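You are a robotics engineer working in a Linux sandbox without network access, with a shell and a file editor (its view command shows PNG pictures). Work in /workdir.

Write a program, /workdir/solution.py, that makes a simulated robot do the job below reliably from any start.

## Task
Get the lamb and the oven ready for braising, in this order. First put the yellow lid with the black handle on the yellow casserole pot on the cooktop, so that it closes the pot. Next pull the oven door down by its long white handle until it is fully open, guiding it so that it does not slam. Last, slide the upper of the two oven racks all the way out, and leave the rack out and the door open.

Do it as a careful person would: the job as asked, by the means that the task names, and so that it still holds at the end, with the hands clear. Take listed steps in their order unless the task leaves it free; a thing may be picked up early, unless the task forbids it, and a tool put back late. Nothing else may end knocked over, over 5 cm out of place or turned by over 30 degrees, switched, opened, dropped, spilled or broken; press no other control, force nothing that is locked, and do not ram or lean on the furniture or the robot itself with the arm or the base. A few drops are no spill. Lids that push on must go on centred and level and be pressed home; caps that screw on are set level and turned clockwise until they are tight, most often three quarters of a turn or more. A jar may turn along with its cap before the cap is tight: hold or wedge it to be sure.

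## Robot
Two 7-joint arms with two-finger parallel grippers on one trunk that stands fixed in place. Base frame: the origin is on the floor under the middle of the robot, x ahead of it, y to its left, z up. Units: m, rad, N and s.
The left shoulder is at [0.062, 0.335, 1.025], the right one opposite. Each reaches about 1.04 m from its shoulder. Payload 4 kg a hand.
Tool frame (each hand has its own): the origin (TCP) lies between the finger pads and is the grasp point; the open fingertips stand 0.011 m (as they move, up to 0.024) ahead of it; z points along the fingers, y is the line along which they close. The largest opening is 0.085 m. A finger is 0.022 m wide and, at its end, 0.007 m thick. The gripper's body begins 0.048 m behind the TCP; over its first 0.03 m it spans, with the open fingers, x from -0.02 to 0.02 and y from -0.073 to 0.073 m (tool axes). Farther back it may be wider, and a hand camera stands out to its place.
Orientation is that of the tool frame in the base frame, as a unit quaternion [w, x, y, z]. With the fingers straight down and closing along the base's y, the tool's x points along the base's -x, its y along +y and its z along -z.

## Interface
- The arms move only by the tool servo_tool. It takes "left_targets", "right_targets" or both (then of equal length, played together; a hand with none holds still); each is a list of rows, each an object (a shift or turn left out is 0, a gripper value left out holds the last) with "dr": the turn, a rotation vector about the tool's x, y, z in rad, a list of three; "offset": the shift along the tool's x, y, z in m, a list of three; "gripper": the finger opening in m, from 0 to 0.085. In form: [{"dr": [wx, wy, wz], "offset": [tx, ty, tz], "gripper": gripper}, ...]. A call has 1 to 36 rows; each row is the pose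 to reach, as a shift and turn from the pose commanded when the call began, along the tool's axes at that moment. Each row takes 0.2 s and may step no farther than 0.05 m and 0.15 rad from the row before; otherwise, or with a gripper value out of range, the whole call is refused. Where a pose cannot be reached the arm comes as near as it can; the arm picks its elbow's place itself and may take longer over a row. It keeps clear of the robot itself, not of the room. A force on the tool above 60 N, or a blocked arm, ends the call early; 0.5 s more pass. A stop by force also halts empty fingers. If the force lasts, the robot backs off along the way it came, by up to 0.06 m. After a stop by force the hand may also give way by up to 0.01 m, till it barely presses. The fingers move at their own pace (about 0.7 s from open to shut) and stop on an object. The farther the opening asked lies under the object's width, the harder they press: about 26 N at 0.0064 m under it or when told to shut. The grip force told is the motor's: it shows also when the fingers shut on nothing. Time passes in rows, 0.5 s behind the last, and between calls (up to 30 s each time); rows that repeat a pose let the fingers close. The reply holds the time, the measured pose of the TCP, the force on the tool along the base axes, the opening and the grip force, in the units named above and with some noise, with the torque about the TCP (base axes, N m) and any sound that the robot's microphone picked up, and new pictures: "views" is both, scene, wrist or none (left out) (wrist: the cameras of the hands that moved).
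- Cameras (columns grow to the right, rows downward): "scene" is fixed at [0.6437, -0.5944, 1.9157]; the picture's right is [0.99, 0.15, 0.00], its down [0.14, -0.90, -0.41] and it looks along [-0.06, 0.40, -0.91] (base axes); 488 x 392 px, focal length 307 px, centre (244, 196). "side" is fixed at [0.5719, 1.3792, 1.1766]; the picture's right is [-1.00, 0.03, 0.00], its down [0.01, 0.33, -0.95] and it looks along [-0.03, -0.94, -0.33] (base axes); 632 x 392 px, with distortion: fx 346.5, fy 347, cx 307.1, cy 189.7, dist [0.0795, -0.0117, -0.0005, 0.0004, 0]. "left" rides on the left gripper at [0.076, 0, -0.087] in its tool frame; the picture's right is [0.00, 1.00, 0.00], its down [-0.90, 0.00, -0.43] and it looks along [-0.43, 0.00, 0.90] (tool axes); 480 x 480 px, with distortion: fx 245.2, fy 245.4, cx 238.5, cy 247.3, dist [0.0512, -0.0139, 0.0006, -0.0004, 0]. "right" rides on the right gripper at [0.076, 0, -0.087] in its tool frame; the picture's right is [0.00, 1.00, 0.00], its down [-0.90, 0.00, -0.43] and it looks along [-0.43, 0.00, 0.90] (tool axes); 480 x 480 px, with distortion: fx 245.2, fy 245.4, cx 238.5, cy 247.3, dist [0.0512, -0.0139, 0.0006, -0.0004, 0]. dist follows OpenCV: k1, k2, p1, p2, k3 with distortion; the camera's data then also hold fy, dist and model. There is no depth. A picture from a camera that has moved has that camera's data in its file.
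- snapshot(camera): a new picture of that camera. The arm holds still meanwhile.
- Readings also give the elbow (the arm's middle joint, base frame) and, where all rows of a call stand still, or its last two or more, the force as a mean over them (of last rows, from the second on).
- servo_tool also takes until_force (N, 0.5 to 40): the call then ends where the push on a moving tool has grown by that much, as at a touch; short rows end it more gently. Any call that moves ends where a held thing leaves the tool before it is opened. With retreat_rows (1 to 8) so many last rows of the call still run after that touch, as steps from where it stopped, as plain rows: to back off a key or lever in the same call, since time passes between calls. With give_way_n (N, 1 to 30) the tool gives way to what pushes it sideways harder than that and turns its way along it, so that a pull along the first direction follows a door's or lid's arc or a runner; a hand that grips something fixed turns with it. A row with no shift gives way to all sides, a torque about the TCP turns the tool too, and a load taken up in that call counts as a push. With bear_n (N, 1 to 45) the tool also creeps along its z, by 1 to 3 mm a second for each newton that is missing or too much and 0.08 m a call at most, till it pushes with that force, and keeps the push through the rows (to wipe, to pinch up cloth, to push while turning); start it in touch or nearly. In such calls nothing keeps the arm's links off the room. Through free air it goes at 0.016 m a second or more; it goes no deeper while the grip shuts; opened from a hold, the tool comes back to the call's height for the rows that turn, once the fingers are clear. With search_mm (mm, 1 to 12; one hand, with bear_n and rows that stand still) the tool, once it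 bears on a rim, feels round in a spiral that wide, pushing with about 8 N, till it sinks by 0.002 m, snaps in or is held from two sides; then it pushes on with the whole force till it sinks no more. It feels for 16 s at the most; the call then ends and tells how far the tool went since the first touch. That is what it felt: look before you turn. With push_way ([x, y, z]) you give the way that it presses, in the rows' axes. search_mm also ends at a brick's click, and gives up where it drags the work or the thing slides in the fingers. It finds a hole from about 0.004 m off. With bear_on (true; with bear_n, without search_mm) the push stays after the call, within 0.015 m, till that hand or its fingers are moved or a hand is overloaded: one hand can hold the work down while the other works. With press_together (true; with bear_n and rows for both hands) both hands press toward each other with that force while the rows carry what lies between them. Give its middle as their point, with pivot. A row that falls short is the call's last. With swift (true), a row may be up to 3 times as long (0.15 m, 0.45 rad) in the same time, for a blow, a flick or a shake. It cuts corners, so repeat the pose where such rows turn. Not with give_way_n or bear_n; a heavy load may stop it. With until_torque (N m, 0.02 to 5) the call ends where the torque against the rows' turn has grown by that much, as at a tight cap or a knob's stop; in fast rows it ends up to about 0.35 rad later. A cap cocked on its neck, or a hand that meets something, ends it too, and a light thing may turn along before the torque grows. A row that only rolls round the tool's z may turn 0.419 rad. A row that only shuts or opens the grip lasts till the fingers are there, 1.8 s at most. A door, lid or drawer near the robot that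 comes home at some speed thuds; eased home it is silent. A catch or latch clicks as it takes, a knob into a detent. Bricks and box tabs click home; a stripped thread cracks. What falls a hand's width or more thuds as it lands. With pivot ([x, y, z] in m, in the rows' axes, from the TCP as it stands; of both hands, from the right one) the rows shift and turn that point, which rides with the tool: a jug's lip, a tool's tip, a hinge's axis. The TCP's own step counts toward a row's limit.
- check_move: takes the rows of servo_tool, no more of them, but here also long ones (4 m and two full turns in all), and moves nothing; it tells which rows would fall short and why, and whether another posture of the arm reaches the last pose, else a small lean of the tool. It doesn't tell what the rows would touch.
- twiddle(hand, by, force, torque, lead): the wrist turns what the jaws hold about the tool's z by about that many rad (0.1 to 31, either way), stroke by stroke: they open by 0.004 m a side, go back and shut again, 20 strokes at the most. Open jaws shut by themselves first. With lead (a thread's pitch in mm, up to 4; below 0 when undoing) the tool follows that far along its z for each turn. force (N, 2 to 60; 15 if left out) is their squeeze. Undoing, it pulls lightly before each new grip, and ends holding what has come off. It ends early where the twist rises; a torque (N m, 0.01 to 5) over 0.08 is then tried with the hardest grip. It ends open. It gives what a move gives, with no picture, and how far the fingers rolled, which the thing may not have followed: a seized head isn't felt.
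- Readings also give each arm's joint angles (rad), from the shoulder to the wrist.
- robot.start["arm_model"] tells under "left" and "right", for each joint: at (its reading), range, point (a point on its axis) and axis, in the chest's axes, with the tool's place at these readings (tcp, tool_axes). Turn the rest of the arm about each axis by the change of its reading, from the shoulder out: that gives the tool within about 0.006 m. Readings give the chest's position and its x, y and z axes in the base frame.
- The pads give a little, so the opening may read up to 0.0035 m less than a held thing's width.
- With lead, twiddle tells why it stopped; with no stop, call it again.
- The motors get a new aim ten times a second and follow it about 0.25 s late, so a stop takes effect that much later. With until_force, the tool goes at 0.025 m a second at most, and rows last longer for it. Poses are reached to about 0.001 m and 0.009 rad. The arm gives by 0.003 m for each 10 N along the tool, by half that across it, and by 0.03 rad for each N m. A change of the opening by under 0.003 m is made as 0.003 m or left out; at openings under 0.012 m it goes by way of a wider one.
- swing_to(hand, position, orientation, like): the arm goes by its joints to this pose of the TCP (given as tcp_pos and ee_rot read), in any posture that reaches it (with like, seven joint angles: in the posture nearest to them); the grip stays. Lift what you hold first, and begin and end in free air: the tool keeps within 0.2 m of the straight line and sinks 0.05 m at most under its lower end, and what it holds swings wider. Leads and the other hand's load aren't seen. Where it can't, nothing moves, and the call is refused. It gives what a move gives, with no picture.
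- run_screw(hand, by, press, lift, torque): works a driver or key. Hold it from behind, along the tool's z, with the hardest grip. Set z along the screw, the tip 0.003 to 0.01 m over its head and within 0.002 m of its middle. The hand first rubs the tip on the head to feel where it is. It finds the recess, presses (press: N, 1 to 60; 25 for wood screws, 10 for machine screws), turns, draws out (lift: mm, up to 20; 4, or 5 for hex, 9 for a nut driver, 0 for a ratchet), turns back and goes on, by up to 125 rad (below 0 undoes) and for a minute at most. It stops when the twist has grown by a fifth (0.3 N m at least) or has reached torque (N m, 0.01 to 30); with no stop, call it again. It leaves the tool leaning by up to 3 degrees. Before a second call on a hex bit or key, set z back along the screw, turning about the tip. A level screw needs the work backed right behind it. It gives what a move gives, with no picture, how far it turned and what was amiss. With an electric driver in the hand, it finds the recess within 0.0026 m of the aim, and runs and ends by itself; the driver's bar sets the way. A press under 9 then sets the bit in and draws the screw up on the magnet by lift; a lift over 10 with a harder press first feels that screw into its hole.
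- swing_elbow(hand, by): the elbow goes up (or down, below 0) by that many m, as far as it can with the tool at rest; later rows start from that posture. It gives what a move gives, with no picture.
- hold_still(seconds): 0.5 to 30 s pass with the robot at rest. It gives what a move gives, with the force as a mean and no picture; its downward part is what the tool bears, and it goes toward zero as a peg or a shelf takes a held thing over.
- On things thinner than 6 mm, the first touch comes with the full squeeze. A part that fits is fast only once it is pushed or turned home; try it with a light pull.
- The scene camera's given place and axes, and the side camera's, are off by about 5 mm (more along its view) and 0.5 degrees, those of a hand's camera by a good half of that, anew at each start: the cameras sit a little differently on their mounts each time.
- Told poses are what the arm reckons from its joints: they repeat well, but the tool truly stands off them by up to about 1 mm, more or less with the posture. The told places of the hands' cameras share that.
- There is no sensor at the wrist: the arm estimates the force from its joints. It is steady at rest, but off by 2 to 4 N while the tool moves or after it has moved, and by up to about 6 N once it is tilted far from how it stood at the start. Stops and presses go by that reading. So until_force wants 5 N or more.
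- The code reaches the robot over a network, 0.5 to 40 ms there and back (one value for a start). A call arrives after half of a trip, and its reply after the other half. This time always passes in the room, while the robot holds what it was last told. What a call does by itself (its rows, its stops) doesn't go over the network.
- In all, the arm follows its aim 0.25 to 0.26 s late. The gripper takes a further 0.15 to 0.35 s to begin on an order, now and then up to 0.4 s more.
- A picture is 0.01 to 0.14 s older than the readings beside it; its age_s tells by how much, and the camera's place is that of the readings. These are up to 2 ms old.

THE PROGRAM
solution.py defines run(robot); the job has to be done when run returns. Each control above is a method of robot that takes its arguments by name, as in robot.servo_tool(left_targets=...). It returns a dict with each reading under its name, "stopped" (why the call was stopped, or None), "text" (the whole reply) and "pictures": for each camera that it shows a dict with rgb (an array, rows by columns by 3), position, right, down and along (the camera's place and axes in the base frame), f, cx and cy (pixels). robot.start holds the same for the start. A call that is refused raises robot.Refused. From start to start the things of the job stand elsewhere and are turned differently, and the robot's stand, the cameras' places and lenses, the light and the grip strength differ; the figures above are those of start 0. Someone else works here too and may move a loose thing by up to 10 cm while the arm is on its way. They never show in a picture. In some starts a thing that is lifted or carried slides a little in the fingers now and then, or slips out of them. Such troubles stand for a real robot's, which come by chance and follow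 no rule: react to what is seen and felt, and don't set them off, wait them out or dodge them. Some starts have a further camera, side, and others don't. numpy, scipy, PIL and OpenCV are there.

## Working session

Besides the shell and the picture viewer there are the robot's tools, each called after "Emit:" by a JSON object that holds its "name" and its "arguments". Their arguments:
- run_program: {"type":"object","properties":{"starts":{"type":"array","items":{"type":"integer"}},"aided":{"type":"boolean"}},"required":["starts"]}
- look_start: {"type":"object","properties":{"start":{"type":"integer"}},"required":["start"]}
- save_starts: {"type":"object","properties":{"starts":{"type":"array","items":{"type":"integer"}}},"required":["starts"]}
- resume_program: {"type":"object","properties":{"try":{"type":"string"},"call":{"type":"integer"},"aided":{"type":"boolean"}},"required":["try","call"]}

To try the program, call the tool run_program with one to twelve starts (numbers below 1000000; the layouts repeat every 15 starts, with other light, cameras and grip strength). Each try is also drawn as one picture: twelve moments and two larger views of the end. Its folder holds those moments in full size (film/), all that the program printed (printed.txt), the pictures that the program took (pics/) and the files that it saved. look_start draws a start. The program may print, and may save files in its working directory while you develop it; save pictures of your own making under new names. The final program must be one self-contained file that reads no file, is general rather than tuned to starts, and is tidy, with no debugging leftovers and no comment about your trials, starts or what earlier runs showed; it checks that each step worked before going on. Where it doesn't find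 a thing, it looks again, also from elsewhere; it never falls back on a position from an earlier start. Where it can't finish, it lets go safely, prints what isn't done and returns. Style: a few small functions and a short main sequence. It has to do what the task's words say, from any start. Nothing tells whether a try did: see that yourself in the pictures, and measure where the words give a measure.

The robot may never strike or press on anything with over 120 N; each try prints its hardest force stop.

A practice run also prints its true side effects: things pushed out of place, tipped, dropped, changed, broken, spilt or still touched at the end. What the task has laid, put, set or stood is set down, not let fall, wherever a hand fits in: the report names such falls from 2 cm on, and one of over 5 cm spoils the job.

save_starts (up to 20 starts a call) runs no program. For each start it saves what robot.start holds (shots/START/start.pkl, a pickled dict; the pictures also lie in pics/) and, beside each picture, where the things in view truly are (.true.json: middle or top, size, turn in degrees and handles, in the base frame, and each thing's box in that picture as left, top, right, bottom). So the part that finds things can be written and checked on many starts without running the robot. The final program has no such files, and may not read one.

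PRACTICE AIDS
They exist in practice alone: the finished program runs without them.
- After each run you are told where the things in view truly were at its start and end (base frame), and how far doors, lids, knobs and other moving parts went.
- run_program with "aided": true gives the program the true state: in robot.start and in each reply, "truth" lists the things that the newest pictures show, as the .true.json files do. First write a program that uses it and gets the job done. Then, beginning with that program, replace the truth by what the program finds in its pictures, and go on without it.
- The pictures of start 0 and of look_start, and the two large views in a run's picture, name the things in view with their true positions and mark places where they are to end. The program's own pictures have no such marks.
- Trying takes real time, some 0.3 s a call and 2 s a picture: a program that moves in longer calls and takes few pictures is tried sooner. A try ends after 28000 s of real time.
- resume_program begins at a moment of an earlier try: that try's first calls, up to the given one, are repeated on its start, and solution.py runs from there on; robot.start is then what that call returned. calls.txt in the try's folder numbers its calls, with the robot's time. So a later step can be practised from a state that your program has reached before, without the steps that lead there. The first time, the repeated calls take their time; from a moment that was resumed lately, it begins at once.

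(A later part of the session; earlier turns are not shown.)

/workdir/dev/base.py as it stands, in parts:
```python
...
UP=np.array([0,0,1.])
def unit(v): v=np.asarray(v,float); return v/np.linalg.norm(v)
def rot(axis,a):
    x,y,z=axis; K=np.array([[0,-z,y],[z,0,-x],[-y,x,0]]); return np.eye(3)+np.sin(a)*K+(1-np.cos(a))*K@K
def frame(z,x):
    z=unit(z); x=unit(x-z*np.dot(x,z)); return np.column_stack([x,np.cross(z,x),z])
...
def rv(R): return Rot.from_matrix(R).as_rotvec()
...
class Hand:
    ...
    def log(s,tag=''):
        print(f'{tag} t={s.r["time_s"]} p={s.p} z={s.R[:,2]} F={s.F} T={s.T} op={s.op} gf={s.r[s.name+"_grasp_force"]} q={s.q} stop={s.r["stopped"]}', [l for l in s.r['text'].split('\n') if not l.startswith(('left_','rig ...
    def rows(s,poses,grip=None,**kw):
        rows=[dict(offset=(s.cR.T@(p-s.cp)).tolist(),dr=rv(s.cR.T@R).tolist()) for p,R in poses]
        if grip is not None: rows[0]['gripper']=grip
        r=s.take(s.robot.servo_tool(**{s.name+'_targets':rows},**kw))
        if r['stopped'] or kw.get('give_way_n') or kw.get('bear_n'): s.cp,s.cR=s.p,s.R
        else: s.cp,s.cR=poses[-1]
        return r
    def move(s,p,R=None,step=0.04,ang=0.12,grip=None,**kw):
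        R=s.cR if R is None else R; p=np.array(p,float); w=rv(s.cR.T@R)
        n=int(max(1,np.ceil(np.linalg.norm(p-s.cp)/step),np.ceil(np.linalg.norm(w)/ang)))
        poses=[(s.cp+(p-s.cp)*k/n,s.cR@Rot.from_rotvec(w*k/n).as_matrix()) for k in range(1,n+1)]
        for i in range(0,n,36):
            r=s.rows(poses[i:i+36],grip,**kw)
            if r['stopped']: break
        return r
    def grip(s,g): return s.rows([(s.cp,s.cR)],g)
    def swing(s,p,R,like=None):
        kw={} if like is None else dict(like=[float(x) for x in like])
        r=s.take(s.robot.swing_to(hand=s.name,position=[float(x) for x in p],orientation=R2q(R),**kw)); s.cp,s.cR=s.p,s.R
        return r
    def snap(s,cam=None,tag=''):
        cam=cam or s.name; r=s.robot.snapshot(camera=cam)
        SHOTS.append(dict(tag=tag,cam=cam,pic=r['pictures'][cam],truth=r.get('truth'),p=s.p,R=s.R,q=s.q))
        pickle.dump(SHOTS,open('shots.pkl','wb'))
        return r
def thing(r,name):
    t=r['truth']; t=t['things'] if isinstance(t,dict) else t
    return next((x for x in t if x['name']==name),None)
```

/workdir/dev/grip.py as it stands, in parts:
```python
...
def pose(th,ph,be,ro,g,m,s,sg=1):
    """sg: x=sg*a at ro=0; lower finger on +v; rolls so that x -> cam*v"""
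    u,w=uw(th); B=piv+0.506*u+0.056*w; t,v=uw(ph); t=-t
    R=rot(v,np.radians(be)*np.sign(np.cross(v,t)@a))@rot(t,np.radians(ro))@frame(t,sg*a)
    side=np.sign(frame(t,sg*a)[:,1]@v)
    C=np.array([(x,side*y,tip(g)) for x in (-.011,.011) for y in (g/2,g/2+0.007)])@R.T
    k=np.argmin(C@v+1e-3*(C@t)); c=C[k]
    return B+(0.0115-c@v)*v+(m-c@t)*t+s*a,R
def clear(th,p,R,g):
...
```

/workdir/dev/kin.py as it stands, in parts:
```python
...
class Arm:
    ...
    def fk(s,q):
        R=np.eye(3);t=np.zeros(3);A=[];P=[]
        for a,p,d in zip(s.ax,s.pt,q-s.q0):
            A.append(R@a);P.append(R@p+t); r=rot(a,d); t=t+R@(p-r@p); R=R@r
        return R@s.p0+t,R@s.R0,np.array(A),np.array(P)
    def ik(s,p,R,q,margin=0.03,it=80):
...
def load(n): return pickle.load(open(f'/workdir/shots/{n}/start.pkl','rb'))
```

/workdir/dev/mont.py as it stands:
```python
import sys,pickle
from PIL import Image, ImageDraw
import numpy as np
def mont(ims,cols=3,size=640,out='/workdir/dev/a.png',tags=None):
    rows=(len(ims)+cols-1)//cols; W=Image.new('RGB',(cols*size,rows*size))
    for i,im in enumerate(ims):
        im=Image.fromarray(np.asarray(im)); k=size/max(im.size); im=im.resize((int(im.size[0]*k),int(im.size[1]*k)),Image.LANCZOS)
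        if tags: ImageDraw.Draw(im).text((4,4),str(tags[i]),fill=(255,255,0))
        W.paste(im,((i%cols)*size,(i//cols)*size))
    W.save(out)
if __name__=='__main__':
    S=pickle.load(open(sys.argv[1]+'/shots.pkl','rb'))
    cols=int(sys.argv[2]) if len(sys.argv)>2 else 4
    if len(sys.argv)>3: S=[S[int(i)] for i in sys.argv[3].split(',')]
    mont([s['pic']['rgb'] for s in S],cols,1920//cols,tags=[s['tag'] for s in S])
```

```bash
cd /workdir; cat > dev/k3.py <<'E'
from grip import *
np.set_printoptions(precision=2,suppress=True,linewidth=200)
A=Arm(load(0),'left')
def path(s):
    K=[(0,45,0,0,.023,.021),(30,60,0,0,.023,.021),(60,74,0,0,.023,.021),(60,74,0,0,.033,.018),(60,74,15,-25,.05,.017),(60,74,25,-45,.07,.016),(60,74,30,-60,.085,.015),(60,74,30,-90,.085,.015),(62,68,0,-90,.085,.015),(70,55,0,-90,0,.015),(78,44,0,-90,0,.015),(82,39,0,-90,0,.015),(84,36,0,-90,0,.015)]
    q=np.array([0.2,1.07,0,1.5,1.24,-0.5,-2.44])
    for k0,k1 in zip(K,K[1:]):
        worst={}
        for f in np.linspace(0,1,8):
            k=np.array(k0)*(1-f)+np.array(k1)*f; p,R=pose(*k,s); q,e=A.ik(p,R,q)
            for kk,v in clear(k[0],p,R,k[4]).items(): worst[kk]=tuple(int(x) for x in np.minimum(worst.get(kk,(999,999)),v))
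        P=A.fk(q)[3]
        print(k1,q,'e %.4f'%e,'elbow',P[3],'wrist',P[5],[worst[x] for x in ('pad+','lk+','body')])
for s in (-0.09,0,0.08): print(s); path(s)
E
cd dev; python3 k3.py
```

```text
-0.09
(30, 60, 0, 0, 0.023, 0.021) [-0.04  1.41  0.25  2.11  0.87 -1.47 -1.44] e 0.0000 elbow [0.48 0.35 1.09] wrist [0.36 0.41 0.81] [(0, 23), (1, 28), (61, 65)]
(60, 74, 0, 0, 0.023, 0.021) [-0.47  2.13  0.39  1.43  1.11 -1.79 -1.33] e 0.0000 elbow [0.37 0.5  0.8 ] wrist [0.22 0.55 0.53] [(0, 24), (1, 14), (61, 46)]
(60, 74, 0, 0, 0.033, 0.018) [-0.47  2.12  0.4   1.45  1.12 -1.8  -1.33] e 0.0000 elbow [0.38 0.5  0.8 ] wrist [0.22 0.55 0.53] [(0, 19), (1, 7), (61, 46)]
(60, 74, 15, -25, 0.05, 0.017) [-0.58  2.17  0.23  1.58  1.02 -1.79 -1.52] e 0.0002 elbow [0.35 0.53 0.79] wrist [0.17 0.48 0.53] [(10, 9), (10, 0), (55, 40)]
(60, 74, 25, -45, 0.07, 0.016) [-0.81  2.17  0.06  1.66  1.1  -1.66 -1.63] e 0.0164 elbow [0.29 0.59 0.79] wrist [0.15 0.45 0.54] [(13, 8), (15, 2), (44, 40)]
(60, 74, 30, -60, 0.085, 0.015) [-0.72  2.17  0.1   1.69  0.98 -1.81 -1.89] e 0.0428 elbow [0.32 0.56 0.79] wrist [0.15 0.45 0.55] [(14, 11), (22, 13), (41, 39)]
(60, 74, 30, -90, 0.085, 0.015) [-0.74  2.17  0.13  1.63  0.99 -1.79 -2.42] e 0.0652 elbow [0.31 0.57 0.79] wrist [0.15 0.46 0.54] [(16, 24), (27, 29), (41, 39)]
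(62, 68, 0, -90, 0.085, 0.015) [-0.82  2.09  0.1   1.38  1.46 -1.29 -2.8 ] e 0.0000 elbow [0.31 0.6  0.82] wrist [0.22 0.54 0.52] [(0, 61), (3, 56), (46, 45)]
(70, 55, 0, -90, 0, 0.015) [-0.79  2.08  0.14  1.4   1.34 -1.13 -2.78] e 0.0002 elbow [0.31 0.59 0.82] wrist [0.22 0.55 0.52] [(0, 56), (3, 40), (54, 35)]
(78, 44, 0, -90, 0, 0.015) [-0.71  2.13  0.13  1.32  1.21 -0.95 -2.78] e 0.0002 elbow [0.33 0.57 0.8 ] wrist [0.23 0.53 0.5 ] [(0, 48), (3, 19), (68, 12)]
(82, 39, 0, -90, 0, 0.015) [-0.66  2.17  0.11  1.25  1.15 -0.86 -2.8 ] e 0.0001 elbow [0.33 0.55 0.79] wrist [0.25 0.52 0.49] [(0, 44), (3, 8), (68, -1)]
(84, 36, 0, -90, 0, 0.015) [-0.7   2.17  0.03  1.23  1.16 -0.72 -2.75] e 0.0032 elbow [0.32 0.56 0.79] wrist [0.26 0.51 0.48] [(0, 42), (3, 2), (68, -9)]
0
(30, 60, 0, 0, 0.023, 0.021) [-0.32  1.35  0.08  1.87  1.1  -1.15 -1.53] e 0.0000 elbow [0.45 0.46 1.12] wrist [0.42 0.47 0.81] [(0, 23), (1, 28), (61, 65)]
(60, 74, 0, 0, 0.023, 0.021) [-0.72  2.03  0.22  1.2   1.4  -1.51 -1.5 ] e 0.0001 elbow [0.34 0.58 0.84] wrist [0.28 0.61 0.53] [(0, 24), (1, 14), (61, 46)]
(60, 74, 0, 0, 0.033, 0.018) [-0.72  2.02  0.22  1.22  1.4  -1.51 -1.5 ] e 0.0000 elbow [0.34 0.58 0.84] wrist [0.28 0.61 0.53] [(0, 19), (1, 7), (61, 46)]
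(60, 74, 15, -25, 0.05, 0.017) [-0.81  2.05  0.09  1.42  1.24 -1.48 -1.65] e 0.0002 elbow [0.32 0.6  0.83] wrist [0.23 0.55 0.53] [(10, 9), (10, 0), (55, 40)]
(60, 74, 25, -45, 0.07, 0.016) [-0.89  2.1  -0.01  1.49  1.15 -1.49 -1.81] e 0.0001 elbow [0.28 0.61 0.81] wrist [0.2  0.5  0.53] [(13, 8), (15, 2), (44, 40)]
(60, 74, 30, -60, 0.085, 0.015) [-0.95  2.15 -0.06  1.5   1.13 -1.48 -1.98] e 0.0000 elbow [0.26 0.62 0.79] wrist [0.19 0.48 0.52] [(14, 11), (22, 13), (41, 39)]
(60, 74, 30, -90, 0.085, 0.015) [-0.84  2.17  0.03  1.44  1.03 -1.57 -2.6 ] e 0.0063 elbow [0.29 0.59 0.79] wrist [0.19 0.49 0.51] [(16, 24), (27, 29), (41, 39)]
(62, 68, 0, -90, 0.085, 0.015) [-0.86  2.03  0.04  1.2   1.57 -1.22 -3.02] e 0.0074 elbow [0.3  0.62 0.84] wrist [0.28 0.6  0.52] [(0, 61), (3, 56), (46, 45)]
(70, 55, 0, -90, 0, 0.015) [-0.88  2.03  0.04  1.2   1.57 -0.99 -3.02] e 0.0047 elbow [0.3  0.62 0.84] wrist [0.28 0.61 0.53] [(0, 56), (3, 40), (54, 35)]
(78, 44, 0, -90, 0, 0.015) [-0.86  2.08 -0.03  1.12  1.57 -0.73 -3.02] e 0.0064 elbow [0.29 0.61 0.82] wrist [0.29 0.59 0.51] [(0, 48), (3, 19), (68, 12)]
(82, 39, 0, -90, 0, 0.015) [-0.85  2.13 -0.08  1.06  1.57 -0.6  -3.02] e 0.0087 elbow [0.29 0.6  0.8 ] wrist [0.3  0.57 0.49] [(0, 44), (3, 8), (68, -1)]
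(84, 36, 0, -90, 0, 0.015) [-0.84  2.15 -0.11  1.04  1.57 -0.53 -3.02] e 0.0094 elbow [0.29 0.6  0.8 ] wrist [0.31 0.56 0.48] [(0, 42), (3, 2), (68, -9)]
0.08
(30, 60, 0, 0, 0.023, 0.021) [-0.51  1.36 -0.09  1.63  1.37 -0.92 -1.73] e 0.0000 elbow [0.42 0.54 1.11] wrist [0.48 0.53 0.81] [(0, 23), (1, 28), (61, 65)]
(60, 74, 0, 0, 0.023, 0.021) [-0.85  2.03  0.05  0.92  1.66 -1.35 -1.76] e 0.0001 elbow [0.3  0.62 0.84] wrist [0.34 0.67 0.53] [(0, 24), (1, 14), (61, 46)]
(60, 74, 0, 0, 0.033, 0.018) [-0.85  2.01  0.05  0.95  1.66 -1.35 -1.75] e 0.0000 elbow [0.31 0.62 0.84] wrist [0.34 0.67 0.53] [(0, 19), (1, 7), (61, 46)]
(60, 74, 15, -25, 0.05, 0.017) [-0.94  2.01 -0.06  1.22  1.45 -1.25 -1.84] e 0.0000 elbow [0.28 0.64 0.85] wrist [0.29 0.6  0.53] [(10, 9), (10, 0), (55, 40)]
(60, 74, 25, -45, 0.07, 0.016) [-1.01  2.05 -0.15  1.33  1.31 -1.24 -1.96] e 0.0001 elbow [0.25 0.65 0.83] wrist [0.26 0.56 0.53] [(13, 8), (15, 2), (44, 40)]
(60, 74, 30, -60, 0.085, 0.015) [-1.05  2.1  -0.2   1.35  1.27 -1.23 -2.11] e 0.0000 elbow [0.24 0.65 0.81] wrist [0.25 0.54 0.52] [(14, 11), (22, 13), (41, 39)]
(60, 74, 30, -90, 0.085, 0.015) [-1.09  2.15 -0.22  1.26  1.34 -1.19 -2.67] e 0.0000 elbow [0.22 0.65 0.79] wrist [0.24 0.54 0.5 ] [(16, 24), (27, 29), (41, 39)]
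(62, 68, 0, -90, 0.085, 0.015) [-0.77  1.96  0.15  1.13  1.37 -1.27 -3.02] e 0.0675 elbow [0.33 0.61 0.86] wrist [0.32 0.64 0.55] [(0, 61), (3, 56), (46, 45)]
(70, 55, 0, -90, 0, 0.015) [-0.79  1.96  0.14  1.12  1.39 -1.04 -3.02] e 0.0614 elbow [0.33 0.61 0.86] wrist [0.32 0.65 0.55] [(0, 56), (3, 40), (54, 35)]
(78, 44, 0, -90, 0, 0.015) [-0.78  2.02  0.06  1.04  1.39 -0.78 -3.02] e 0.0593 elbow [0.33 0.6  0.84] wrist [0.34 0.62 0.53] [(0, 48), (3, 19), (68, 12)]
(82, 39, 0, -90, 0, 0.015) [-0.76  2.07  0.02  0.98  1.39 -0.65 -3.02] e 0.0600 elbow [0.32 0.59 0.82] wrist [0.35 0.61 0.51] [(0, 44), (3, 8), (68, -1)]
(84, 36, 0, -90, 0, 0.015) [-0.75  2.09 -0.01  0.95  1.39 -0.57 -3.02] e 0.0597 elbow [0.32 0.58 0.82] wrist [0.35 0.6  0.5 ] [(0, 42), (3, 2), (68, -9)]
```

View /workdir/start0/pics/000_side.png

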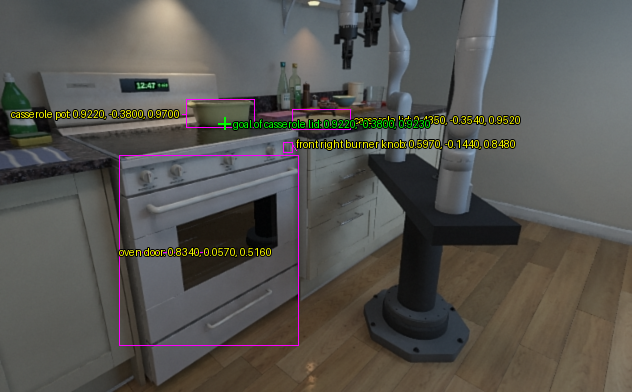

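```bash
cd /workdir; cat > dev/k3.py <<'E'
from grip import *
np.set_printoptions(precision=2,suppress=True,linewidth=200)
A=Arm(load(0),'left')
def path(s,sg,q):
    K=[(0,45,0,0,.023,.021),(0,45,0,0,.023,.021),(30,60,0,0,.023,.021),(58,74,0,0,.023,.021),(58,74,0,0,.033,.018),(58,74,12,-25,.05,.017),(58,72,22,-45,.07,.016),(58,70,30,-60,.085,.015),(58,66,30,-90,.085,.015),(62,60,0,-90,.085,.015),(70,50,0,-90,0,.015),(78,44,0,-90,0,.015),(82,39,0,-90,0,.015),(84,36,0,-90,0,.015)]
    q=np.array(q)
    for k0,k1 in zip(K,K[1:]):
        worst={}
        for f in np.linspace(0,1,8):
            k=np.array(k0)*(1-f)+np.array(k1)*f; k[2:4]*=sg; p,R=pose(*k,s,sg); q,e=A.ik(p,R,q)
            for kk,v in clear(k[0],p,R,k[4]).items(): worst[kk]=tuple(int(x) for x in np.minimum(worst.get(kk,(999,999)),v))
        P=A.fk(q)[3]; c='+' if sg>0 else '-'
        print(k1,q,'e %.4f'%e,'elbow',P[3],'wrist',P[5],[worst[x] for x in ('pad'+c,'lk'+c,'body')])
print('plus');path(0,1,[0.2,1.07,0,1.5,-1.9,0.5,0.7])
print('minus');path(-0.04,-1,[0.2,1.07,0,1.5,-1.9,0.5,-2.4])
E
cd dev; python3 k3.py
```

```text
plus
(0, 45, 0, 0, 0.023, 0.021) [ 0.14  1.11  0.05  1.36 -1.59  0.49  0.5 ] e 0.0000 elbow [0.43 0.28 1.21] wrist [0.63 0.26 0.97] [(0, 23), (1, 32), (61, 82)]
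(30, 60, 0, 0, 0.023, 0.021) [-0.31  1.35  0.08  1.87 -2.04  1.15  1.61] e 0.0000 elbow [0.45 0.46 1.12] wrist [0.42 0.47 0.81] [(0, 23), (1, 28), (61, 65)]
(58, 74, 0, 0, 0.023, 0.021) [-0.7   1.99  0.21  1.27 -1.75  1.51  1.66] e 0.0000 elbow [0.35 0.58 0.85] wrist [0.29 0.6  0.55] [(0, 24), (1, 16), (61, 48)]
(58, 74, 0, 0, 0.033, 0.018) [-0.7   1.98  0.22  1.29 -1.75  1.51  1.67] e 0.0000 elbow [0.35 0.58 0.86] wrist [0.29 0.6  0.55] [(0, 19), (1, 9), (61, 48)]
(58, 74, 12, -25, 0.05, 0.017) [-0.77  2.    0.11  1.45 -1.88  1.48  1.46] e 0.0002 elbow [0.33 0.6  0.85] wrist [0.24 0.56 0.55] [(10, 9), (10, 1), (57, 43)]
(58, 72, 22, -45, 0.07, 0.016) [-0.84  2.03  0.01  1.57 -2.    1.46  1.34] e 0.0001 elbow [0.31 0.61 0.84] wrist [0.22 0.51 0.56] [(12, 8), (15, 3), (46, 43)]
(58, 70, 30, -60, 0.085, 0.015) [-0.91  2.08 -0.08  1.63 -2.1   1.47  1.26] e 0.0000 elbow [0.28 0.62 0.82] wrist [0.2  0.47 0.56] [(12, 10), (20, 11), (41, 37)]
(58, 66, 30, -90, 0.085, 0.015) [-0.99  2.09 -0.13  1.62 -2.08  1.34  0.82] e 0.0002 elbow [0.26 0.64 0.82] wrist [0.2  0.47 0.55] [(16, 22), (27, 27), (41, 37)]
(62, 60, 0, -90, 0.085, 0.015) [-0.8   1.94  0.06  1.32 -1.64  1.11  0.14] e 0.0000 elbow [0.33 0.61 0.87] wrist [0.29 0.6  0.56] [(0, 62), (3, 52), (46, 35)]
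(70, 50, 0, -90, 0, 0.015) [-0.77  1.98  0.11  1.27 -1.7   0.98  0.12] e 0.0001 elbow [0.33 0.6  0.86] wrist [0.29 0.6  0.55] [(0, 54), (3, 35), (54, 30)]
(78, 44, 0, -90, 0, 0.015) [-0.73  2.09  0.13  1.09 -1.71  0.89  0.04] e 0.0002 elbow [0.33 0.58 0.82] wrist [0.3  0.59 0.5 ] [(0, 48), (3, 19), (68, 12)]
(82, 39, 0, -90, 0, 0.015) [-0.69  2.13  0.14  1.02 -1.74  0.8  -0.  ] e 0.0001 elbow [0.33 0.56 0.8 ] wrist [0.31 0.58 0.49] [(0, 44), (3, 8), (68, -1)]
(84, 36, 0, -90, 0, 0.015) [-0.65  2.15  0.14  0.99 -1.76  0.74 -0.03] e 0.0000 elbow [0.34 0.55 0.79] wrist [0.32 0.57 0.48] [(0, 42), (3, 2), (68, -9)]
minus
(0, 45, 0, 0, 0.023, 0.021) [ 0.19  1.07  0.03  1.47 -1.77  0.45 -2.48] e 0.0001 elbow [0.42 0.27 1.22] wrist [0.6  0.23 0.97] [(0, 23), (1, 32), (61, 82)]
(30, 60, 0, 0, 0.023, 0.021) [-0.2   1.36  0.17  1.98 -2.15  1.29 -1.48] e 0.0000 elbow [0.46 0.42 1.11] wrist [0.39 0.44 0.81] [(0, 23), (1, 28), (61, 65)]
(58, 74, 0, 0, 0.023, 0.021) [-0.6   2.02  0.3   1.38 -1.87  1.63 -1.39] e 0.0000 elbow [0.37 0.55 0.84] wrist [0.26 0.58 0.55] [(0, 24), (1, 16), (61, 48)]
(58, 74, 0, 0, 0.033, 0.018) [-0.6   2.01  0.3   1.4  -1.87  1.63 -1.38] e 0.0000 elbow [0.37 0.55 0.84] wrist [0.26 0.58 0.55] [(0, 19), (1, 9), (61, 48)]
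(58, 74, 12, -25, 0.05, 0.017) [-0.55  2.01  0.41  1.22 -1.75  1.68 -1.14] e 0.0002 elbow [0.38 0.53 0.84] wrist [0.31 0.62 0.55] [(10, 9), (10, 1), (57, 43)]
(58, 72, 22, -45, 0.07, 0.016) [-0.51  2.01  0.49  1.08 -1.66  1.72 -0.95] e 0.0001 elbow [0.39 0.52 0.84] wrist [0.35 0.64 0.56] [(12, 8), (15, 3), (46, 43)]
(58, 70, 30, -60, 0.085, 0.015) [-0.5   2.03  0.54  0.92 -1.59  1.75 -0.83] e 0.0001 elbow [0.39 0.52 0.84] wrist [0.39 0.66 0.56] [(12, 10), (20, 11), (41, 37)]
(58, 66, 30, -90, 0.085, 0.015) [-0.49  2.04  0.57  0.91 -1.6   1.71 -0.34] e 0.0002 elbow [0.39 0.51 0.83] wrist [0.39 0.66 0.55] [(16, 22), (27, 27), (41, 37)]
(62, 60, 0, -90, 0.085, 0.015) [-0.49  2.01  0.37  1.43 -2.02  1.49  0.15] e 0.0000 elbow [0.39 0.51 0.84] wrist [0.27 0.57 0.56] [(0, 62), (3, 52), (46, 35)]
(70, 50, 0, -90, 0, 0.015) [-0.47  2.05  0.41  1.38 -2.08  1.35  0.12] e 0.0001 elbow [0.39 0.5  0.83] wrist [0.26 0.57 0.55] [(0, 54), (3, 35), (54, 30)]
(78, 44, 0, -90, 0, 0.015) [-0.45  2.16  0.42  1.21 -2.13  1.2   0.05] e 0.0002 elbow [0.37 0.49 0.79] wrist [0.27 0.56 0.5 ] [(0, 48), (3, 19), (68, 12)]
(82, 39, 0, -90, 0, 0.015) [-0.49  2.17  0.33  1.14 -2.07  1.01  0.06] e 0.0000 elbow [0.36 0.5  0.79] wrist [0.28 0.55 0.49] [(0, 44), (3, 8), (68, -1)]
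(84, 36, 0, -90, 0, 0.015) [-0.53  2.17  0.24  1.11 -2.01  0.87  0.09] e 0.0002 elbow [0.36 0.51 0.79] wrist [0.29 0.54 0.48] [(0, 42), (3, 2), (68, -9)]
```

```bash
cd /workdir; python3 - <<'E'
s=open('dev/base.py').read()
s=s.replace("""        rows=[dict(offset=(s.cR.T@(p-s.cp)).tolist(),dr=rv(s.cR.T@R).tolist()) for p,R in poses]
""","""        rows=[dict(offset=(s.cR.T@(x[0]-s.cp)).tolist(),dr=rv(s.cR.T@x[1]).tolist(),**({'gripper':float(x[2])} if len(x)>2 else {})) for x in poses]
""").replace("else: s.cp,s.cR=poses[-1]","else: s.cp,s.cR=poses[-1][:2]")
open('dev/base.py','w').write(s)
E
cat > dev/e8.py <<'E'
def tip(g): return -0.033+np.sqrt(0.05715**2-(g/2-0.005)**2)
def run(robot):
    L=Hand(robot,'left')
    d=thing(robot.start,'oven door'); piv=np.array(d['pivot']); a=-unit(d['axis']); n=np.cross(UP,a)
    def uw(th): t=np.radians(th); return UP*np.cos(t)+n*np.sin(t), n*np.cos(t)-UP*np.sin(t)
    def pose(th,ph,be,ro,g,m,s=-0.03,sg=-1):
        u,w=uw(th); B=piv+0.506*u+0.056*w; t,v=uw(ph); t=-t
        R=rot(v,np.radians(be*sg)*np.sign(np.cross(v,t)@a))@rot(t,np.radians(-ro*sg))@frame(t,sg*a)
        side=np.sign(frame(t,sg*a)[:,1]@v)
        C=np.array([(x,side*y,tip(g)) for x in (-.011,.011) for y in (g/2,g/2+0.007)])@R.T
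        k=np.argmin(C@v+1e-3*(C@t)); c=C[k]; mid=R@[0,side*g/2,tip(g)]
        return B+(0.0115-c@v)*v+(m-mid@t)*t+s*a,R
    def ang(tag):
        r=L.snap('side',tag); print('   door',thing(r,'oven door')['now'])
    def go(k0,k1,N,grip=False):
        ks=[np.array(k0)+(np.array(k1)-k0)*i/N for i in range(1,N+1)]
        r=L.rows([pose(*k)+((k[4],) if grip else ()) for k in ks]); L.log(str(k1)); print('  err',L.p-pose(*k1)[0], np.linalg.norm(rv(L.R.T@pose(*k1)[1]))); ang(str(k1)); return k1
    k=(0,45,0,0,.023,.021); p,R=pose(*k)
    L.swing(p-R[:,2]*0.12,R,like=[0.2,1.07,0,1.5,-1.9,0.5,-2.4]); L.log('pre')
    L.grip(0.05)
    L.move(p,R,step=0.02,until_force=10); L.log('at'); L.snap(tag='at'); ang('at')
    L.grip(0); L.log('gripped')
    k=go(k,(30,60,0,0,.023,.021),20)
    k=go(k,(58,74,0,0,.023,.021),19)
    k=go(k,(58,74,0,0,.033,.019),3,True)
    k=go(k,(58,74,12,25,.05,.019),6,True)
    k=go(k,(58,72,22,45,.07,.019),5,True)
    k=go(k,(58,70,30,60,.085,.019),5,True)
    k=go(k,(58,66,30,90,.085,.019),6,True)
    k=go(k,(62,60,0,90,.085,.017),8,True)
    k=go(k,(70,50,0,90,0.02,.017),8,True)
    k=go(k,(78,44,0,90,0.02,.015),8,True)
    k=go(k,(82,40,0,90,0.02,.015),6,True)
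    for i in range(6):
        L.move(L.cp+n*0.01+UP*0.002,step=0.003); L.log('ease'); ang('ease')
    L.move(L.cp+n*0.02+UP*0.1); L.move(L.cp+UP*0.2); L.log('up'); ang('up')
E
cat dev/base.py dev/e8.py > solution.py
```

```text
(no output)
```

Emit:
{"name": "run_program", "arguments": {"starts": [0], "aided": true}}

```text
start 0: the program ran to its end; ended at 64 s after 43 calls; force stops 0; side effects: none; picture: runs/016_start0/film.png
truly, at the start (base frame, m): casserole lid middle [0.435, -0.354, 0.952], turned 27.0 degrees; casserole pot middle [0.922, -0.38, 0.97], turned -150.0 degrees; oven door middle [0.834, 0.057, 0.516], turned to -0.0 degrees (shut 0.0, open 88.0); front right burner knob middle [0.597, -0.144, 0.848], turned to 0.0 degrees (shut 0.0, open 190.0)
truly, at the end (base frame, m): casserole lid middle [0.435, -0.354, 0.952], turned 27.0 degrees; casserole pot middle [0.922, -0.38, 0.97], turned -150.0 degrees; oven door middle [0.63, 0.26, 0.286], turned to 83.1 degrees (shut 0.0, open 88.0); upper oven rack middle [1.031, -0.14, 0.596], slid to 0.0 (shut 0.0, open 0.27); front right burner knob middle [0.597, -0.144, 0.848], turned to 0.0 degrees (shut 0.0, open 190.0)
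truly, parts that move: oven door turns from 0 (shut) to 88 (open) degrees: -0 at the start, -0 to 83.1 on the way, 83.1 at the end; front right burner knob turns from 0 (shut) to 190 (open) degrees: 0 at the start, 0 to 0 on the way, 0 at the end; oven dial turns from 0 (shut) to 240 (open) degrees: 0 at the start, 0 to 0 on the way, 0 at the end; back right burner knob turns from 0 (shut) to 190 (open) degrees: 0 at the start, 0 to 0 on the way, 0 at the end; back left burner knob turns from 0 (shut) to 190 (open) degrees: 0 at the start, 0 to 0 on the way, 0 at the end; front left burner knob turns from 0 (shut) to 190 (open) degrees: 0 at the start, 0 to 0 on the way, 0 at the end; upper oven rack slides from 0 (shut) to 270 (open) mm: 0 at the start, 0 to 0 on the way, 0 at the end
[0.4285 0.4208 0.2793] z=[ 0.4896 -0.4941 -0.7184] F=[ 0.5  2.2 -1.5] T=[-0.04  0.13 -0.09] op=0.0195 gf=0.5 q=[-0.496  2.142  0.391  1.178 -2.061  1.155  0.037] stop=None ["left joints allow a turn about the tool's z of: [3.142, -3.142]"]
  err [-0.0002  0.001  -0.0009] 0.0034936025333106514
   door 78.2
(82, 40, 0, 90, 0.02, 0.015) t=53.1 p=[0.4271 0.423  0.2463] z=[ 0.4557 -0.4553 -0.7649] F=[-0.3  0.5  1. ] T=[ 0.22  0.09 -0.17] op=0.0195 gf=0.0 q=[-0.475  2.187  0.382  1.096 -2.08   1.056 -0.002] stop=None ["left joints allow a turn about the tool's z of: [2.967, -3.142]"]
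  err [ 0.0004  0.0011 -0.    ] 0.002108357719315813
   door 82.1
ease t=54.5 p=[0.4206 0.4298 0.2484] z=[ 0.4567 -0.4566 -0.7635] F=[ 0.7  0.  -1. ] T=[-0.09 -0.03 -0.08] op=0.0195 gf=0.1 q=[-0.494  2.185  0.394  1.105 -2.072  1.07   0.009] stop=None ["left joints allow a turn about the tool's z of: [2.967, -3.142]"]
   door 83.1
ease t=55.9 p=[0.4131 0.437  0.2504] z=[ 0.4573 -0.4563 -0.7633] F=[0.8 0.1 1.5] T=[0.15 0.12 0.02] op=0.0195 gf=0.0 q=[-0.513  2.183  0.407  1.114 -2.063  1.082  0.017] stop=None ["left joints allow a turn about the tool's z of: [2.967, -3.142]"]
   door 83.1
ease t=57.3 p=[0.405  0.4444 0.2529] z=[ 0.4557 -0.4553 -0.7649] F=[1.1 0.9 0.9] T=[-0.01  0.   -0.26] op=0.0195 gf=0.1 q=[-0.534  2.182  0.421  1.122 -2.053  1.096  0.026] stop=None ["left joints allow a turn about the tool's z of: [2.967, -3.142]"]
   door 83.1
ease t=58.7 p=[0.3985 0.4511 0.2545] z=[ 0.4573 -0.4563 -0.7633] F=[-0.7  0.3  0.9] T=[ 0.09 -0.16 -0.11] op=0.0195 gf=0.0 q=[-0.541  2.183  0.447  1.126 -2.058  1.121  0.024] stop=None ["left joints allow a turn about the tool's z of: [2.967, -3.142]"]
   door 83.1
ease t=60.1 p=[0.3912 0.4586 0.256 ] z=[ 0.4557 -0.4553 -0.7649] F=[1.2 0.3 0.6] T=[-0.06 -0.08  0.16] op=0.0195 gf=0.0 q=[-0.562  2.183  0.461  1.131 -2.047  1.131  0.03 ] stop=None ["left joints allow a turn about the tool's z of: [2.967, -3.142]"]
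   door 83.1
ease t=61.5 p=[0.3847 0.4652 0.2587] z=[ 0.4573 -0.4563 -0.7633] F=[0.6 0.9 0.3] T=[-0.17  0.01 -0.04] op=0.0195 gf=0.0 q=[-0.581  2.18   0.473  1.138 -2.037  1.145  0.038] stop=None ["left joints allow a turn about the tool's z of: [2.967, -3.142]"]
   door 83.1
up t=64.3 p=[0.37   0.4789 0.5591] z=[ 0.4545 -0.4536 -0.7666] F=[0.4 0.6 0. ] T=[ 0.04 -0.08  0.01] op=0.0195 gf=0.0 q=[-0.508  1.55   0.639  2.025 -1.833  1.417  0.269] stop=None ["left joints allow a turn about the tool's z of: [2.967, -3.316]"]
   door 83.1
```

```bash
cd /workdir; cut -c1-260 runs/016_start0/printed.txt | head -42; python3 dev/mont.py runs/016_start0 4
```

```text
pre t=15.6 p=[0.7019 0.147  0.8321] z=[ 0.4999 -0.5008 -0.7066] F=[ 0.4 -0.9  0.5] T=[ 0.22 -0.27  0.02] op=0.0853 gf=0.0 q=[ 0.115  0.827  0.093  1.714 -1.667  0.552 -2.512] stop=None []
at t=22.3 p=[0.7615 0.0863 0.7464] z=[ 0.4975 -0.5001 -0.7088] F=[0.3 0.4 2.4] T=[ 0.11  0.22 -0.14] op=0.0504 gf=0.0 q=[ 0.192  1.084  0.058  1.442 -1.728  0.469 -2.534] stop=None ["left joints allow a turn about the tool's z of: [6.283, -0.524]"]
   door -0.0
gripped t=24.2 p=[0.7617 0.0865 0.7472] z=[ 0.4999 -0.5008 -0.7066] F=[0.8 0.  3.5] T=[-0.03  0.43 -0.15] op=0.0216 gf=25.8 q=[ 0.192  1.082  0.058  1.442 -1.728  0.471 -2.534] stop=None ["left joints allow a turn about the tool's z of: [6.283, -0.524]"]
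(30, 60, 0, 0, 0.023, 0.021) t=28.8 p=[0.5869 0.2608 0.653 ] z=[ 0.616  -0.6145 -0.493 ] F=[-2.3  0.4  6.7] T=[-0.1   0.01  0.06] op=0.0216 gf=25.7 q=[-0.199  1.361  0.183  1.963 -2.128  1.302 -1.508] stop=None ["left joints allow a turn about the tool's z of:
  err [-0.001   0.0001  0.0024] 0.008174126541586382
   door 29.8
(58, 74, 0, 0, 0.023, 0.021) t=33.1 p=[0.4747 0.372  0.4592] z=[ 0.6748 -0.6834 -0.2785] F=[-2.   0.5  2. ] T=[0.16 0.   0.  ] op=0.0216 gf=26.2 q=[-0.602  2.021  0.307  1.347 -1.869  1.627 -1.424] stop=None ["left joints allow a turn about the tool's z of: [4
  err [-0.0018 -0.0001 -0.0012] 0.007111027483088045
   door 58.2
(58, 74, 0, 0, 0.033, 0.019) t=34.9 p=[0.4769 0.372  0.4635] z=[ 0.6775 -0.6822 -0.2749] F=[ 0.  -0.2 -8.3] T=[ 0.   -0.04  0.24] op=0.0343 gf=4.0 q=[-0.599  2.011  0.305  1.361 -1.868  1.627 -1.421] stop=None ["left joints allow a turn about the tool's z of: 
  err [ 0.0003  0.0001 -0.0021] 0.0035070896645045258
   door 58.4
(58, 74, 12, 25, 0.05, 0.019) t=38.1 p=[0.4765 0.3736 0.465 ] z=[ 0.5178 -0.8116 -0.2704] F=[-1.1  5.8 -5.7] T=[0.2  0.27 0.05] op=0.0491 gf=3.7 q=[-0.553  2.011  0.41   1.182 -1.754  1.676 -1.183] stop=None ["left joints allow a turn about the tool's z of: [4
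  err [-0.0009  0.0024 -0.0018] 0.0026904169738430775
   door 58.4
(58, 72, 22, 45, 0.07, 0.019) t=40.5 p=[0.4727 0.3722 0.4622] z=[ 0.3539 -0.889  -0.2905] F=[-2.8  2.  -6.7] T=[0.13 0.28 0.21] op=0.0707 gf=1.8 q=[-0.522  2.016  0.476  1.028 -1.649  1.696 -1.005] stop=None ["left joints allow a turn about the tool's z of: [4
  err [-0.0037 -0.     -0.0041] 0.01790482873014812
   door 58.7
(58, 70, 30, 60, 0.085, 0.019) t=43.0 p=[0.4678 0.3747 0.4578] z=[ 0.2189 -0.9306 -0.2932] F=[-4.4  1.8 -6.9] T=[0.06 0.3  0.09] op=0.0853 gf=0.6 q=[-0.525  2.047  0.518  0.853 -1.564  1.733 -0.897] stop=None ["left joints allow a turn about the tool's z of: [
  err [-0.0052 -0.0009 -0.0049] 0.02430208773743897
   door 58.9
(58, 66, 30, 90, 0.085, 0.019) t=44.8 p=[0.4622 0.3824 0.4393] z=[ 0.2001 -0.9158 -0.3483] F=[ -0.4   0.3 -14.4] T=[-0.06  0.65  0.08] op=0.0845 gf=0.0 q=[-0.531  2.053  0.524  0.836 -1.539  1.681 -0.414] stop=None ["left joints allow a turn about the tool's z
  err [-0.0026 -0.0014 -0.0043] 0.02698975070028764
   door 58.6
(62, 60, 0, 90, 0.085, 0.017) t=46.9 p=[0.4644 0.3857 0.4034] z=[ 0.6131 -0.6118 -0.4999] F=[-0.1  2.9 -2.3] T=[0.04 0.03 0.19] op=0.0853 gf=0.0 q=[-0.548  1.995  0.321  1.398 -1.955  1.417  0.15 ] stop=None ["left joints allow a turn about the tool's z of: [3
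  err [-0.0001  0.0017 -0.0008] 0.0009717513477867205
   door 62.2
(70, 50, 0, 90, 0.02, 0.017) t=49.1 p=[0.4379 0.41   0.346 ] z=[ 0.5414 -0.5412 -0.6434] F=[ 1.1  1.7 -2.1] T=[ 0.02  0.04 -0.03] op=0.0195 gf=0.1 q=[-0.525  2.037  0.363  1.351 -2.014  1.279  0.122] stop=None ["left joints allow a turn about the tool's z of: 
  err [-0.0011  0.0005 -0.0007] 0.002367969800712958
   door 70.2
(78, 44, 0, 90, 0.02, 0.015) t=51.3 p=[0.4285 0.4208 0.2793] z=[ 0.4896 -0.4941 -0.7184] F=[ 0.5  2.2 -1.5] T=[-0.04  0.13 -0.09] op=0.0195 gf=0.5 q=[-0.496  2.142  0.391  1.178 -2.061  1.155  0.037] stop=None ["left joints allow a turn about the tool's z of: 
  err [-0.0002  0.001  -0.0009] 0.0034936025333106514
   door 78.2
(82, 40, 0, 90, 0.02, 0.015) t=53.1 p=[0.4271 0.423  0.2463] z=[ 0.4557 -0.4553 -0.7649] F=[-0.3  0.5  1. ] T=[ 0.22  0.09 -0.17] op=0.0195 gf=0.0 q=[-0.475  2.187  0.382  1.096 -2.08   1.056 -0.002] stop=None ["left joints allow a turn about the tool's z of: 
  err [ 0.0004  0.0011 -0.    ] 0.002108357719315813
   door 82.1
ease t=54.5 p=[0.4206 0.4298 0.2484] z=[ 0.4567 -0.4566 -0.7635] F=[ 0.7  0.  -1. ] T=[-0.09 -0.03 -0.08] op=0.0195 gf=0.1 q=[-0.494  2.185  0.394  1.105 -2.072  1.07   0.009] stop=None ["left joints allow a turn about the tool's z of: [2.967, -3.142]"]
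   door 83.1
ease t=55.9 p=[0.4131 0.437  0.2504] z=[ 0.4573 -0.4563 -0.7633] F=[0.8 0.1 1.5] T=[0.15 0.12 0.02] op=0.0195 gf=0.0 q=[-0.513  2.183  0.407  1.114 -2.063  1.082  0.017] stop=None ["left joints allow a turn about the tool's z of: [2.967, -3.142]"]
   door 83.1
ease t=57.3 p=[0.405  0.4444 0.2529] z=[ 0.4557 -0.4553 -0.7649] F=[1.1 0.9 0.9] T=[-0.01  0.   -0.26] op=0.0195 gf=0.1 q=[-0.534  2.182  0.421  1.122 -2.053  1.096  0.026] stop=None ["left joints allow a turn about the tool's z of: [2.967, -3.142]"]
```

View /workdir/dev/a.png

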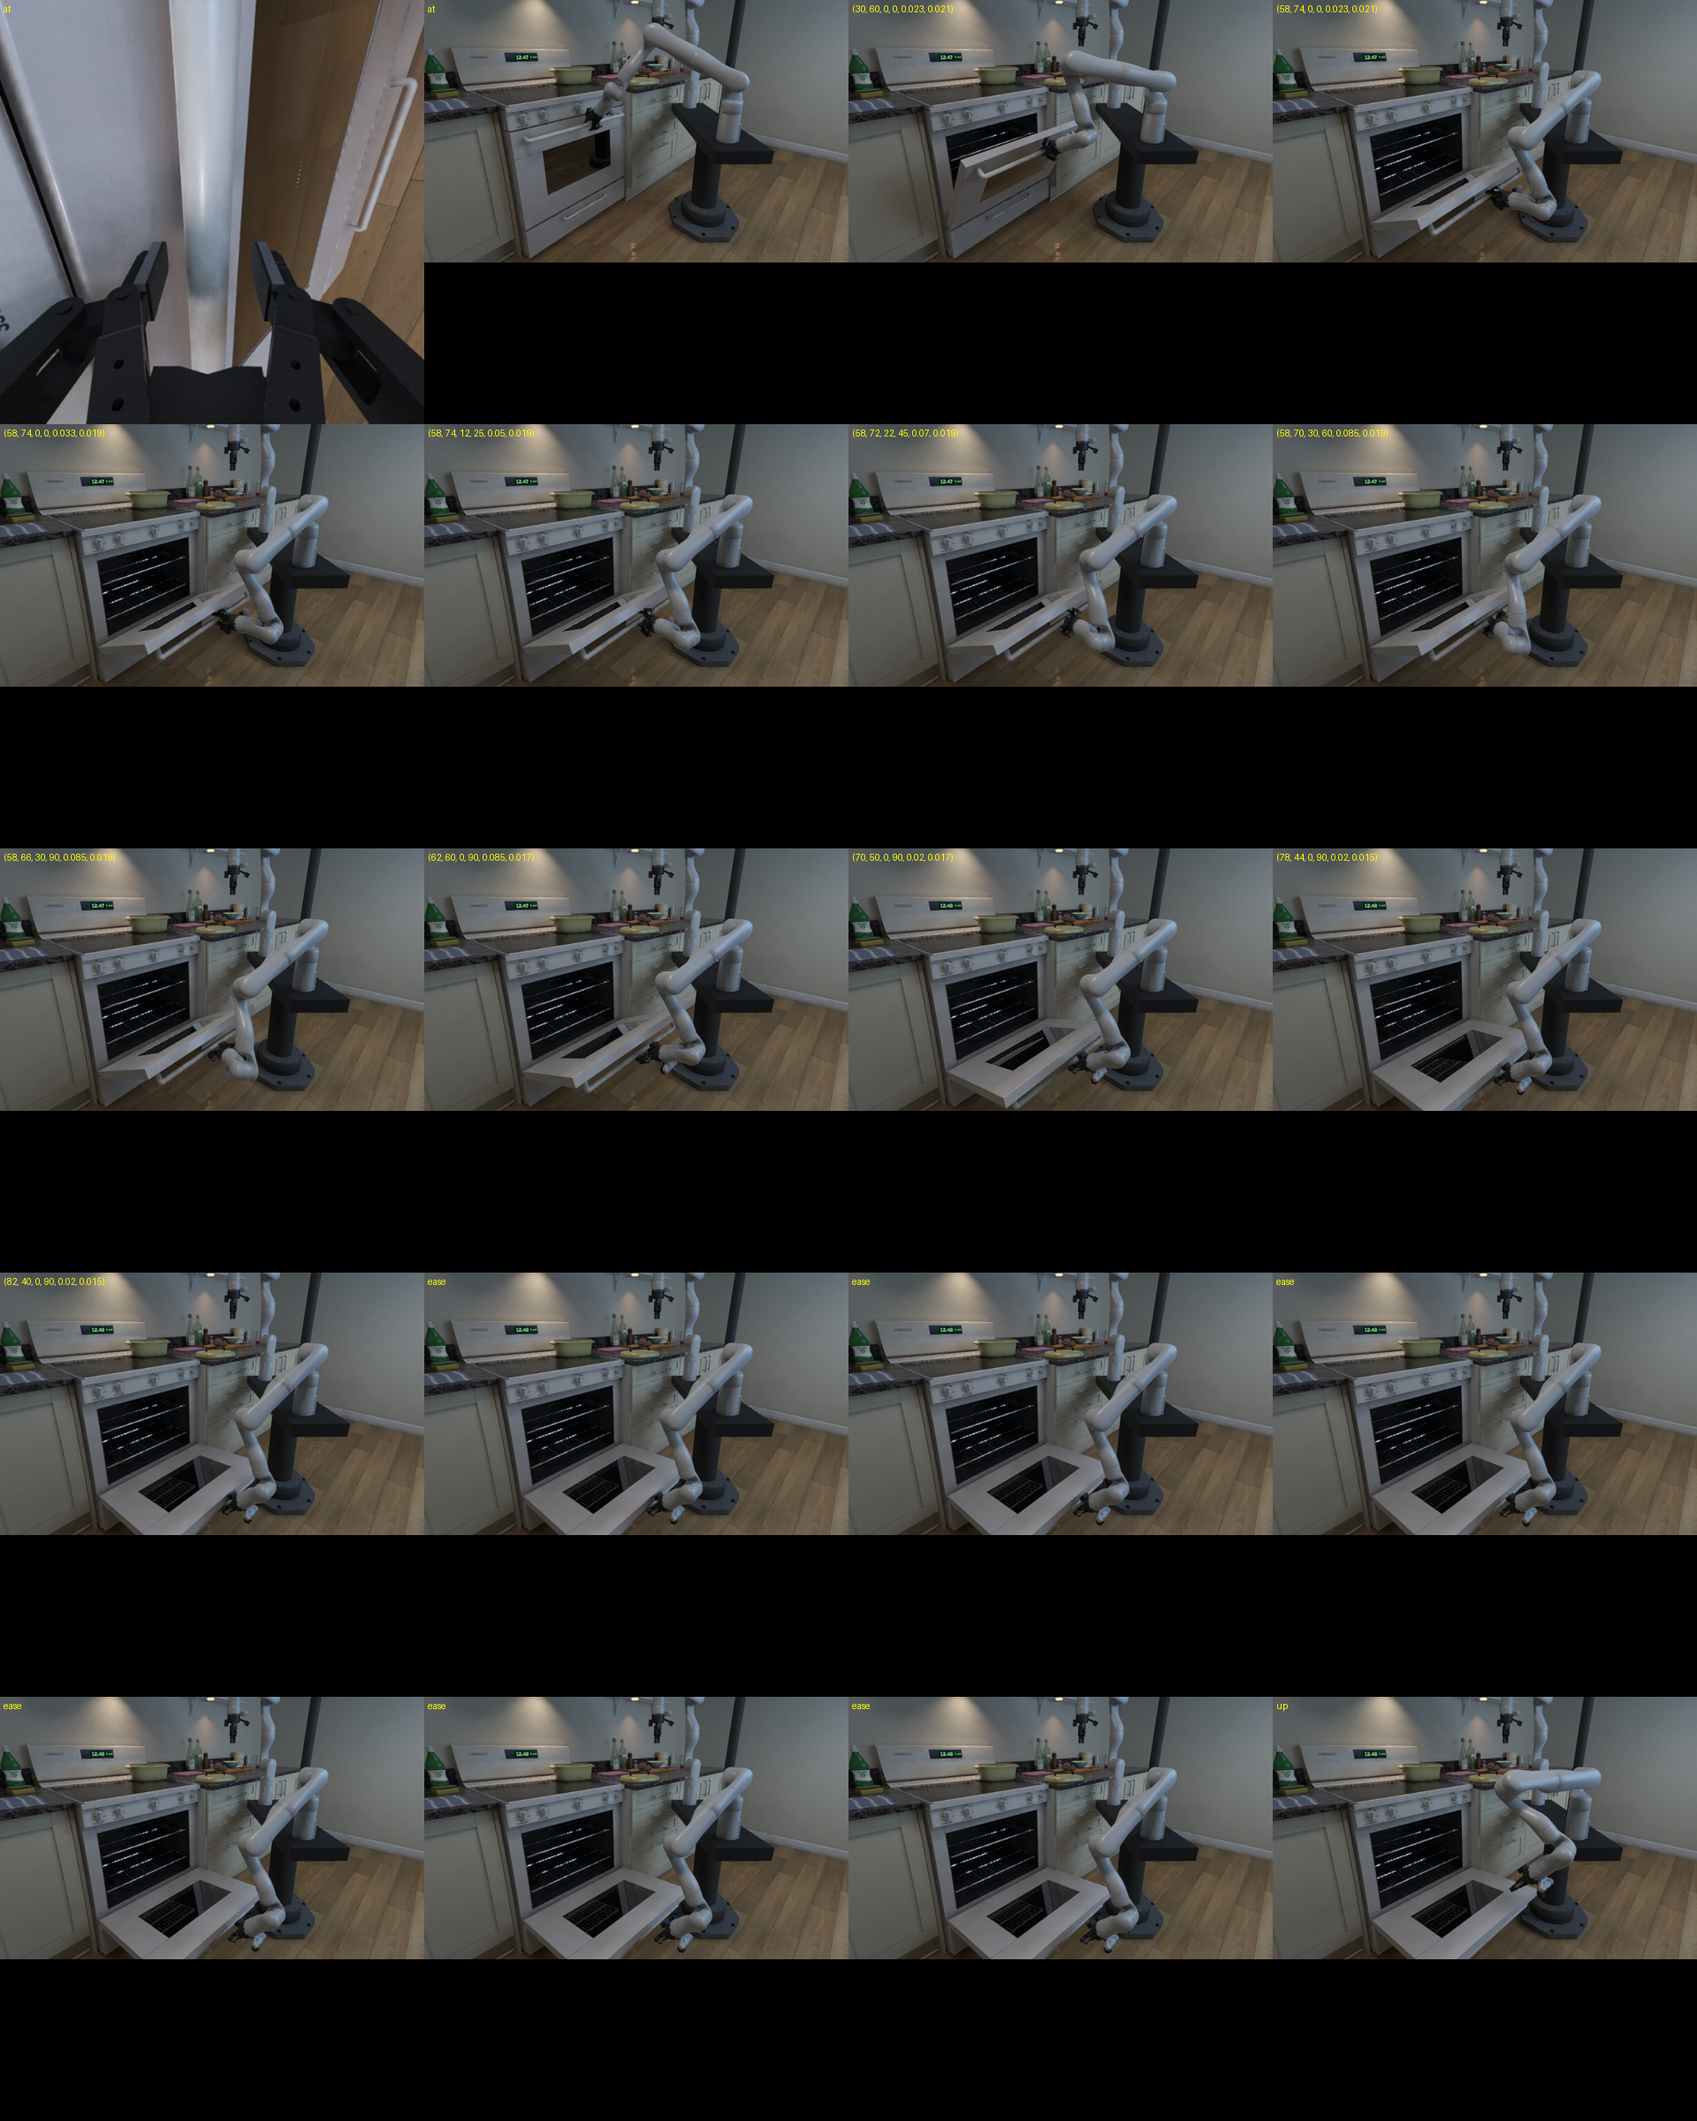

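```bash
cd /workdir; python3 - <<'E'
import pickle,sys,numpy as np,cv2
from PIL import Image
S=pickle.load(open('runs/006_start0/shots.pkl','rb'))
im=S[8]['pic']['rgb'][120:380]; im=(255*(im/255.)**0.6).astype(np.uint8)
Image.fromarray(cv2.resize(im,None,fx=3,fy=3,interpolation=cv2.INTER_CUBIC)).save('dev/a.png')
print([t for t in S[8]['truth'] if 'rack' in t['name'] or 'door' in t['name']])
E
tail -8 runs/016_start0/calls.txt
```

```text
[{'name': 'oven door', 'centre': [0.628, 0.262, 0.263], 'handles': [[0.464, 0.426, 0.201]], 'moves': 'turns', 'axis': [-0.71, -0.71, 0.0], 'pivot': [0.824, 0.067, 0.239], 'now': 88.0, 'shut_open': [0.0, 88.0]}, {'name': 'upper oven rack', 'centre': [1.031, -0.14, 0.596], 'handles': [[0.866, 0.025, 0.597]], 'moves': 'slides', 'axis': [-0.71, 0.71, 0.0], 'now': 0.0, 'shut_open': [0.0, 0.27]}]
36 58.8 s snapshot
37 60.1 s servo_tool
38 60.1 s snapshot
39 61.5 s servo_tool
40 61.6 s snapshot
41 62.7 s servo_tool
42 64.3 s servo_tool
43 64.3 s snapshot
```

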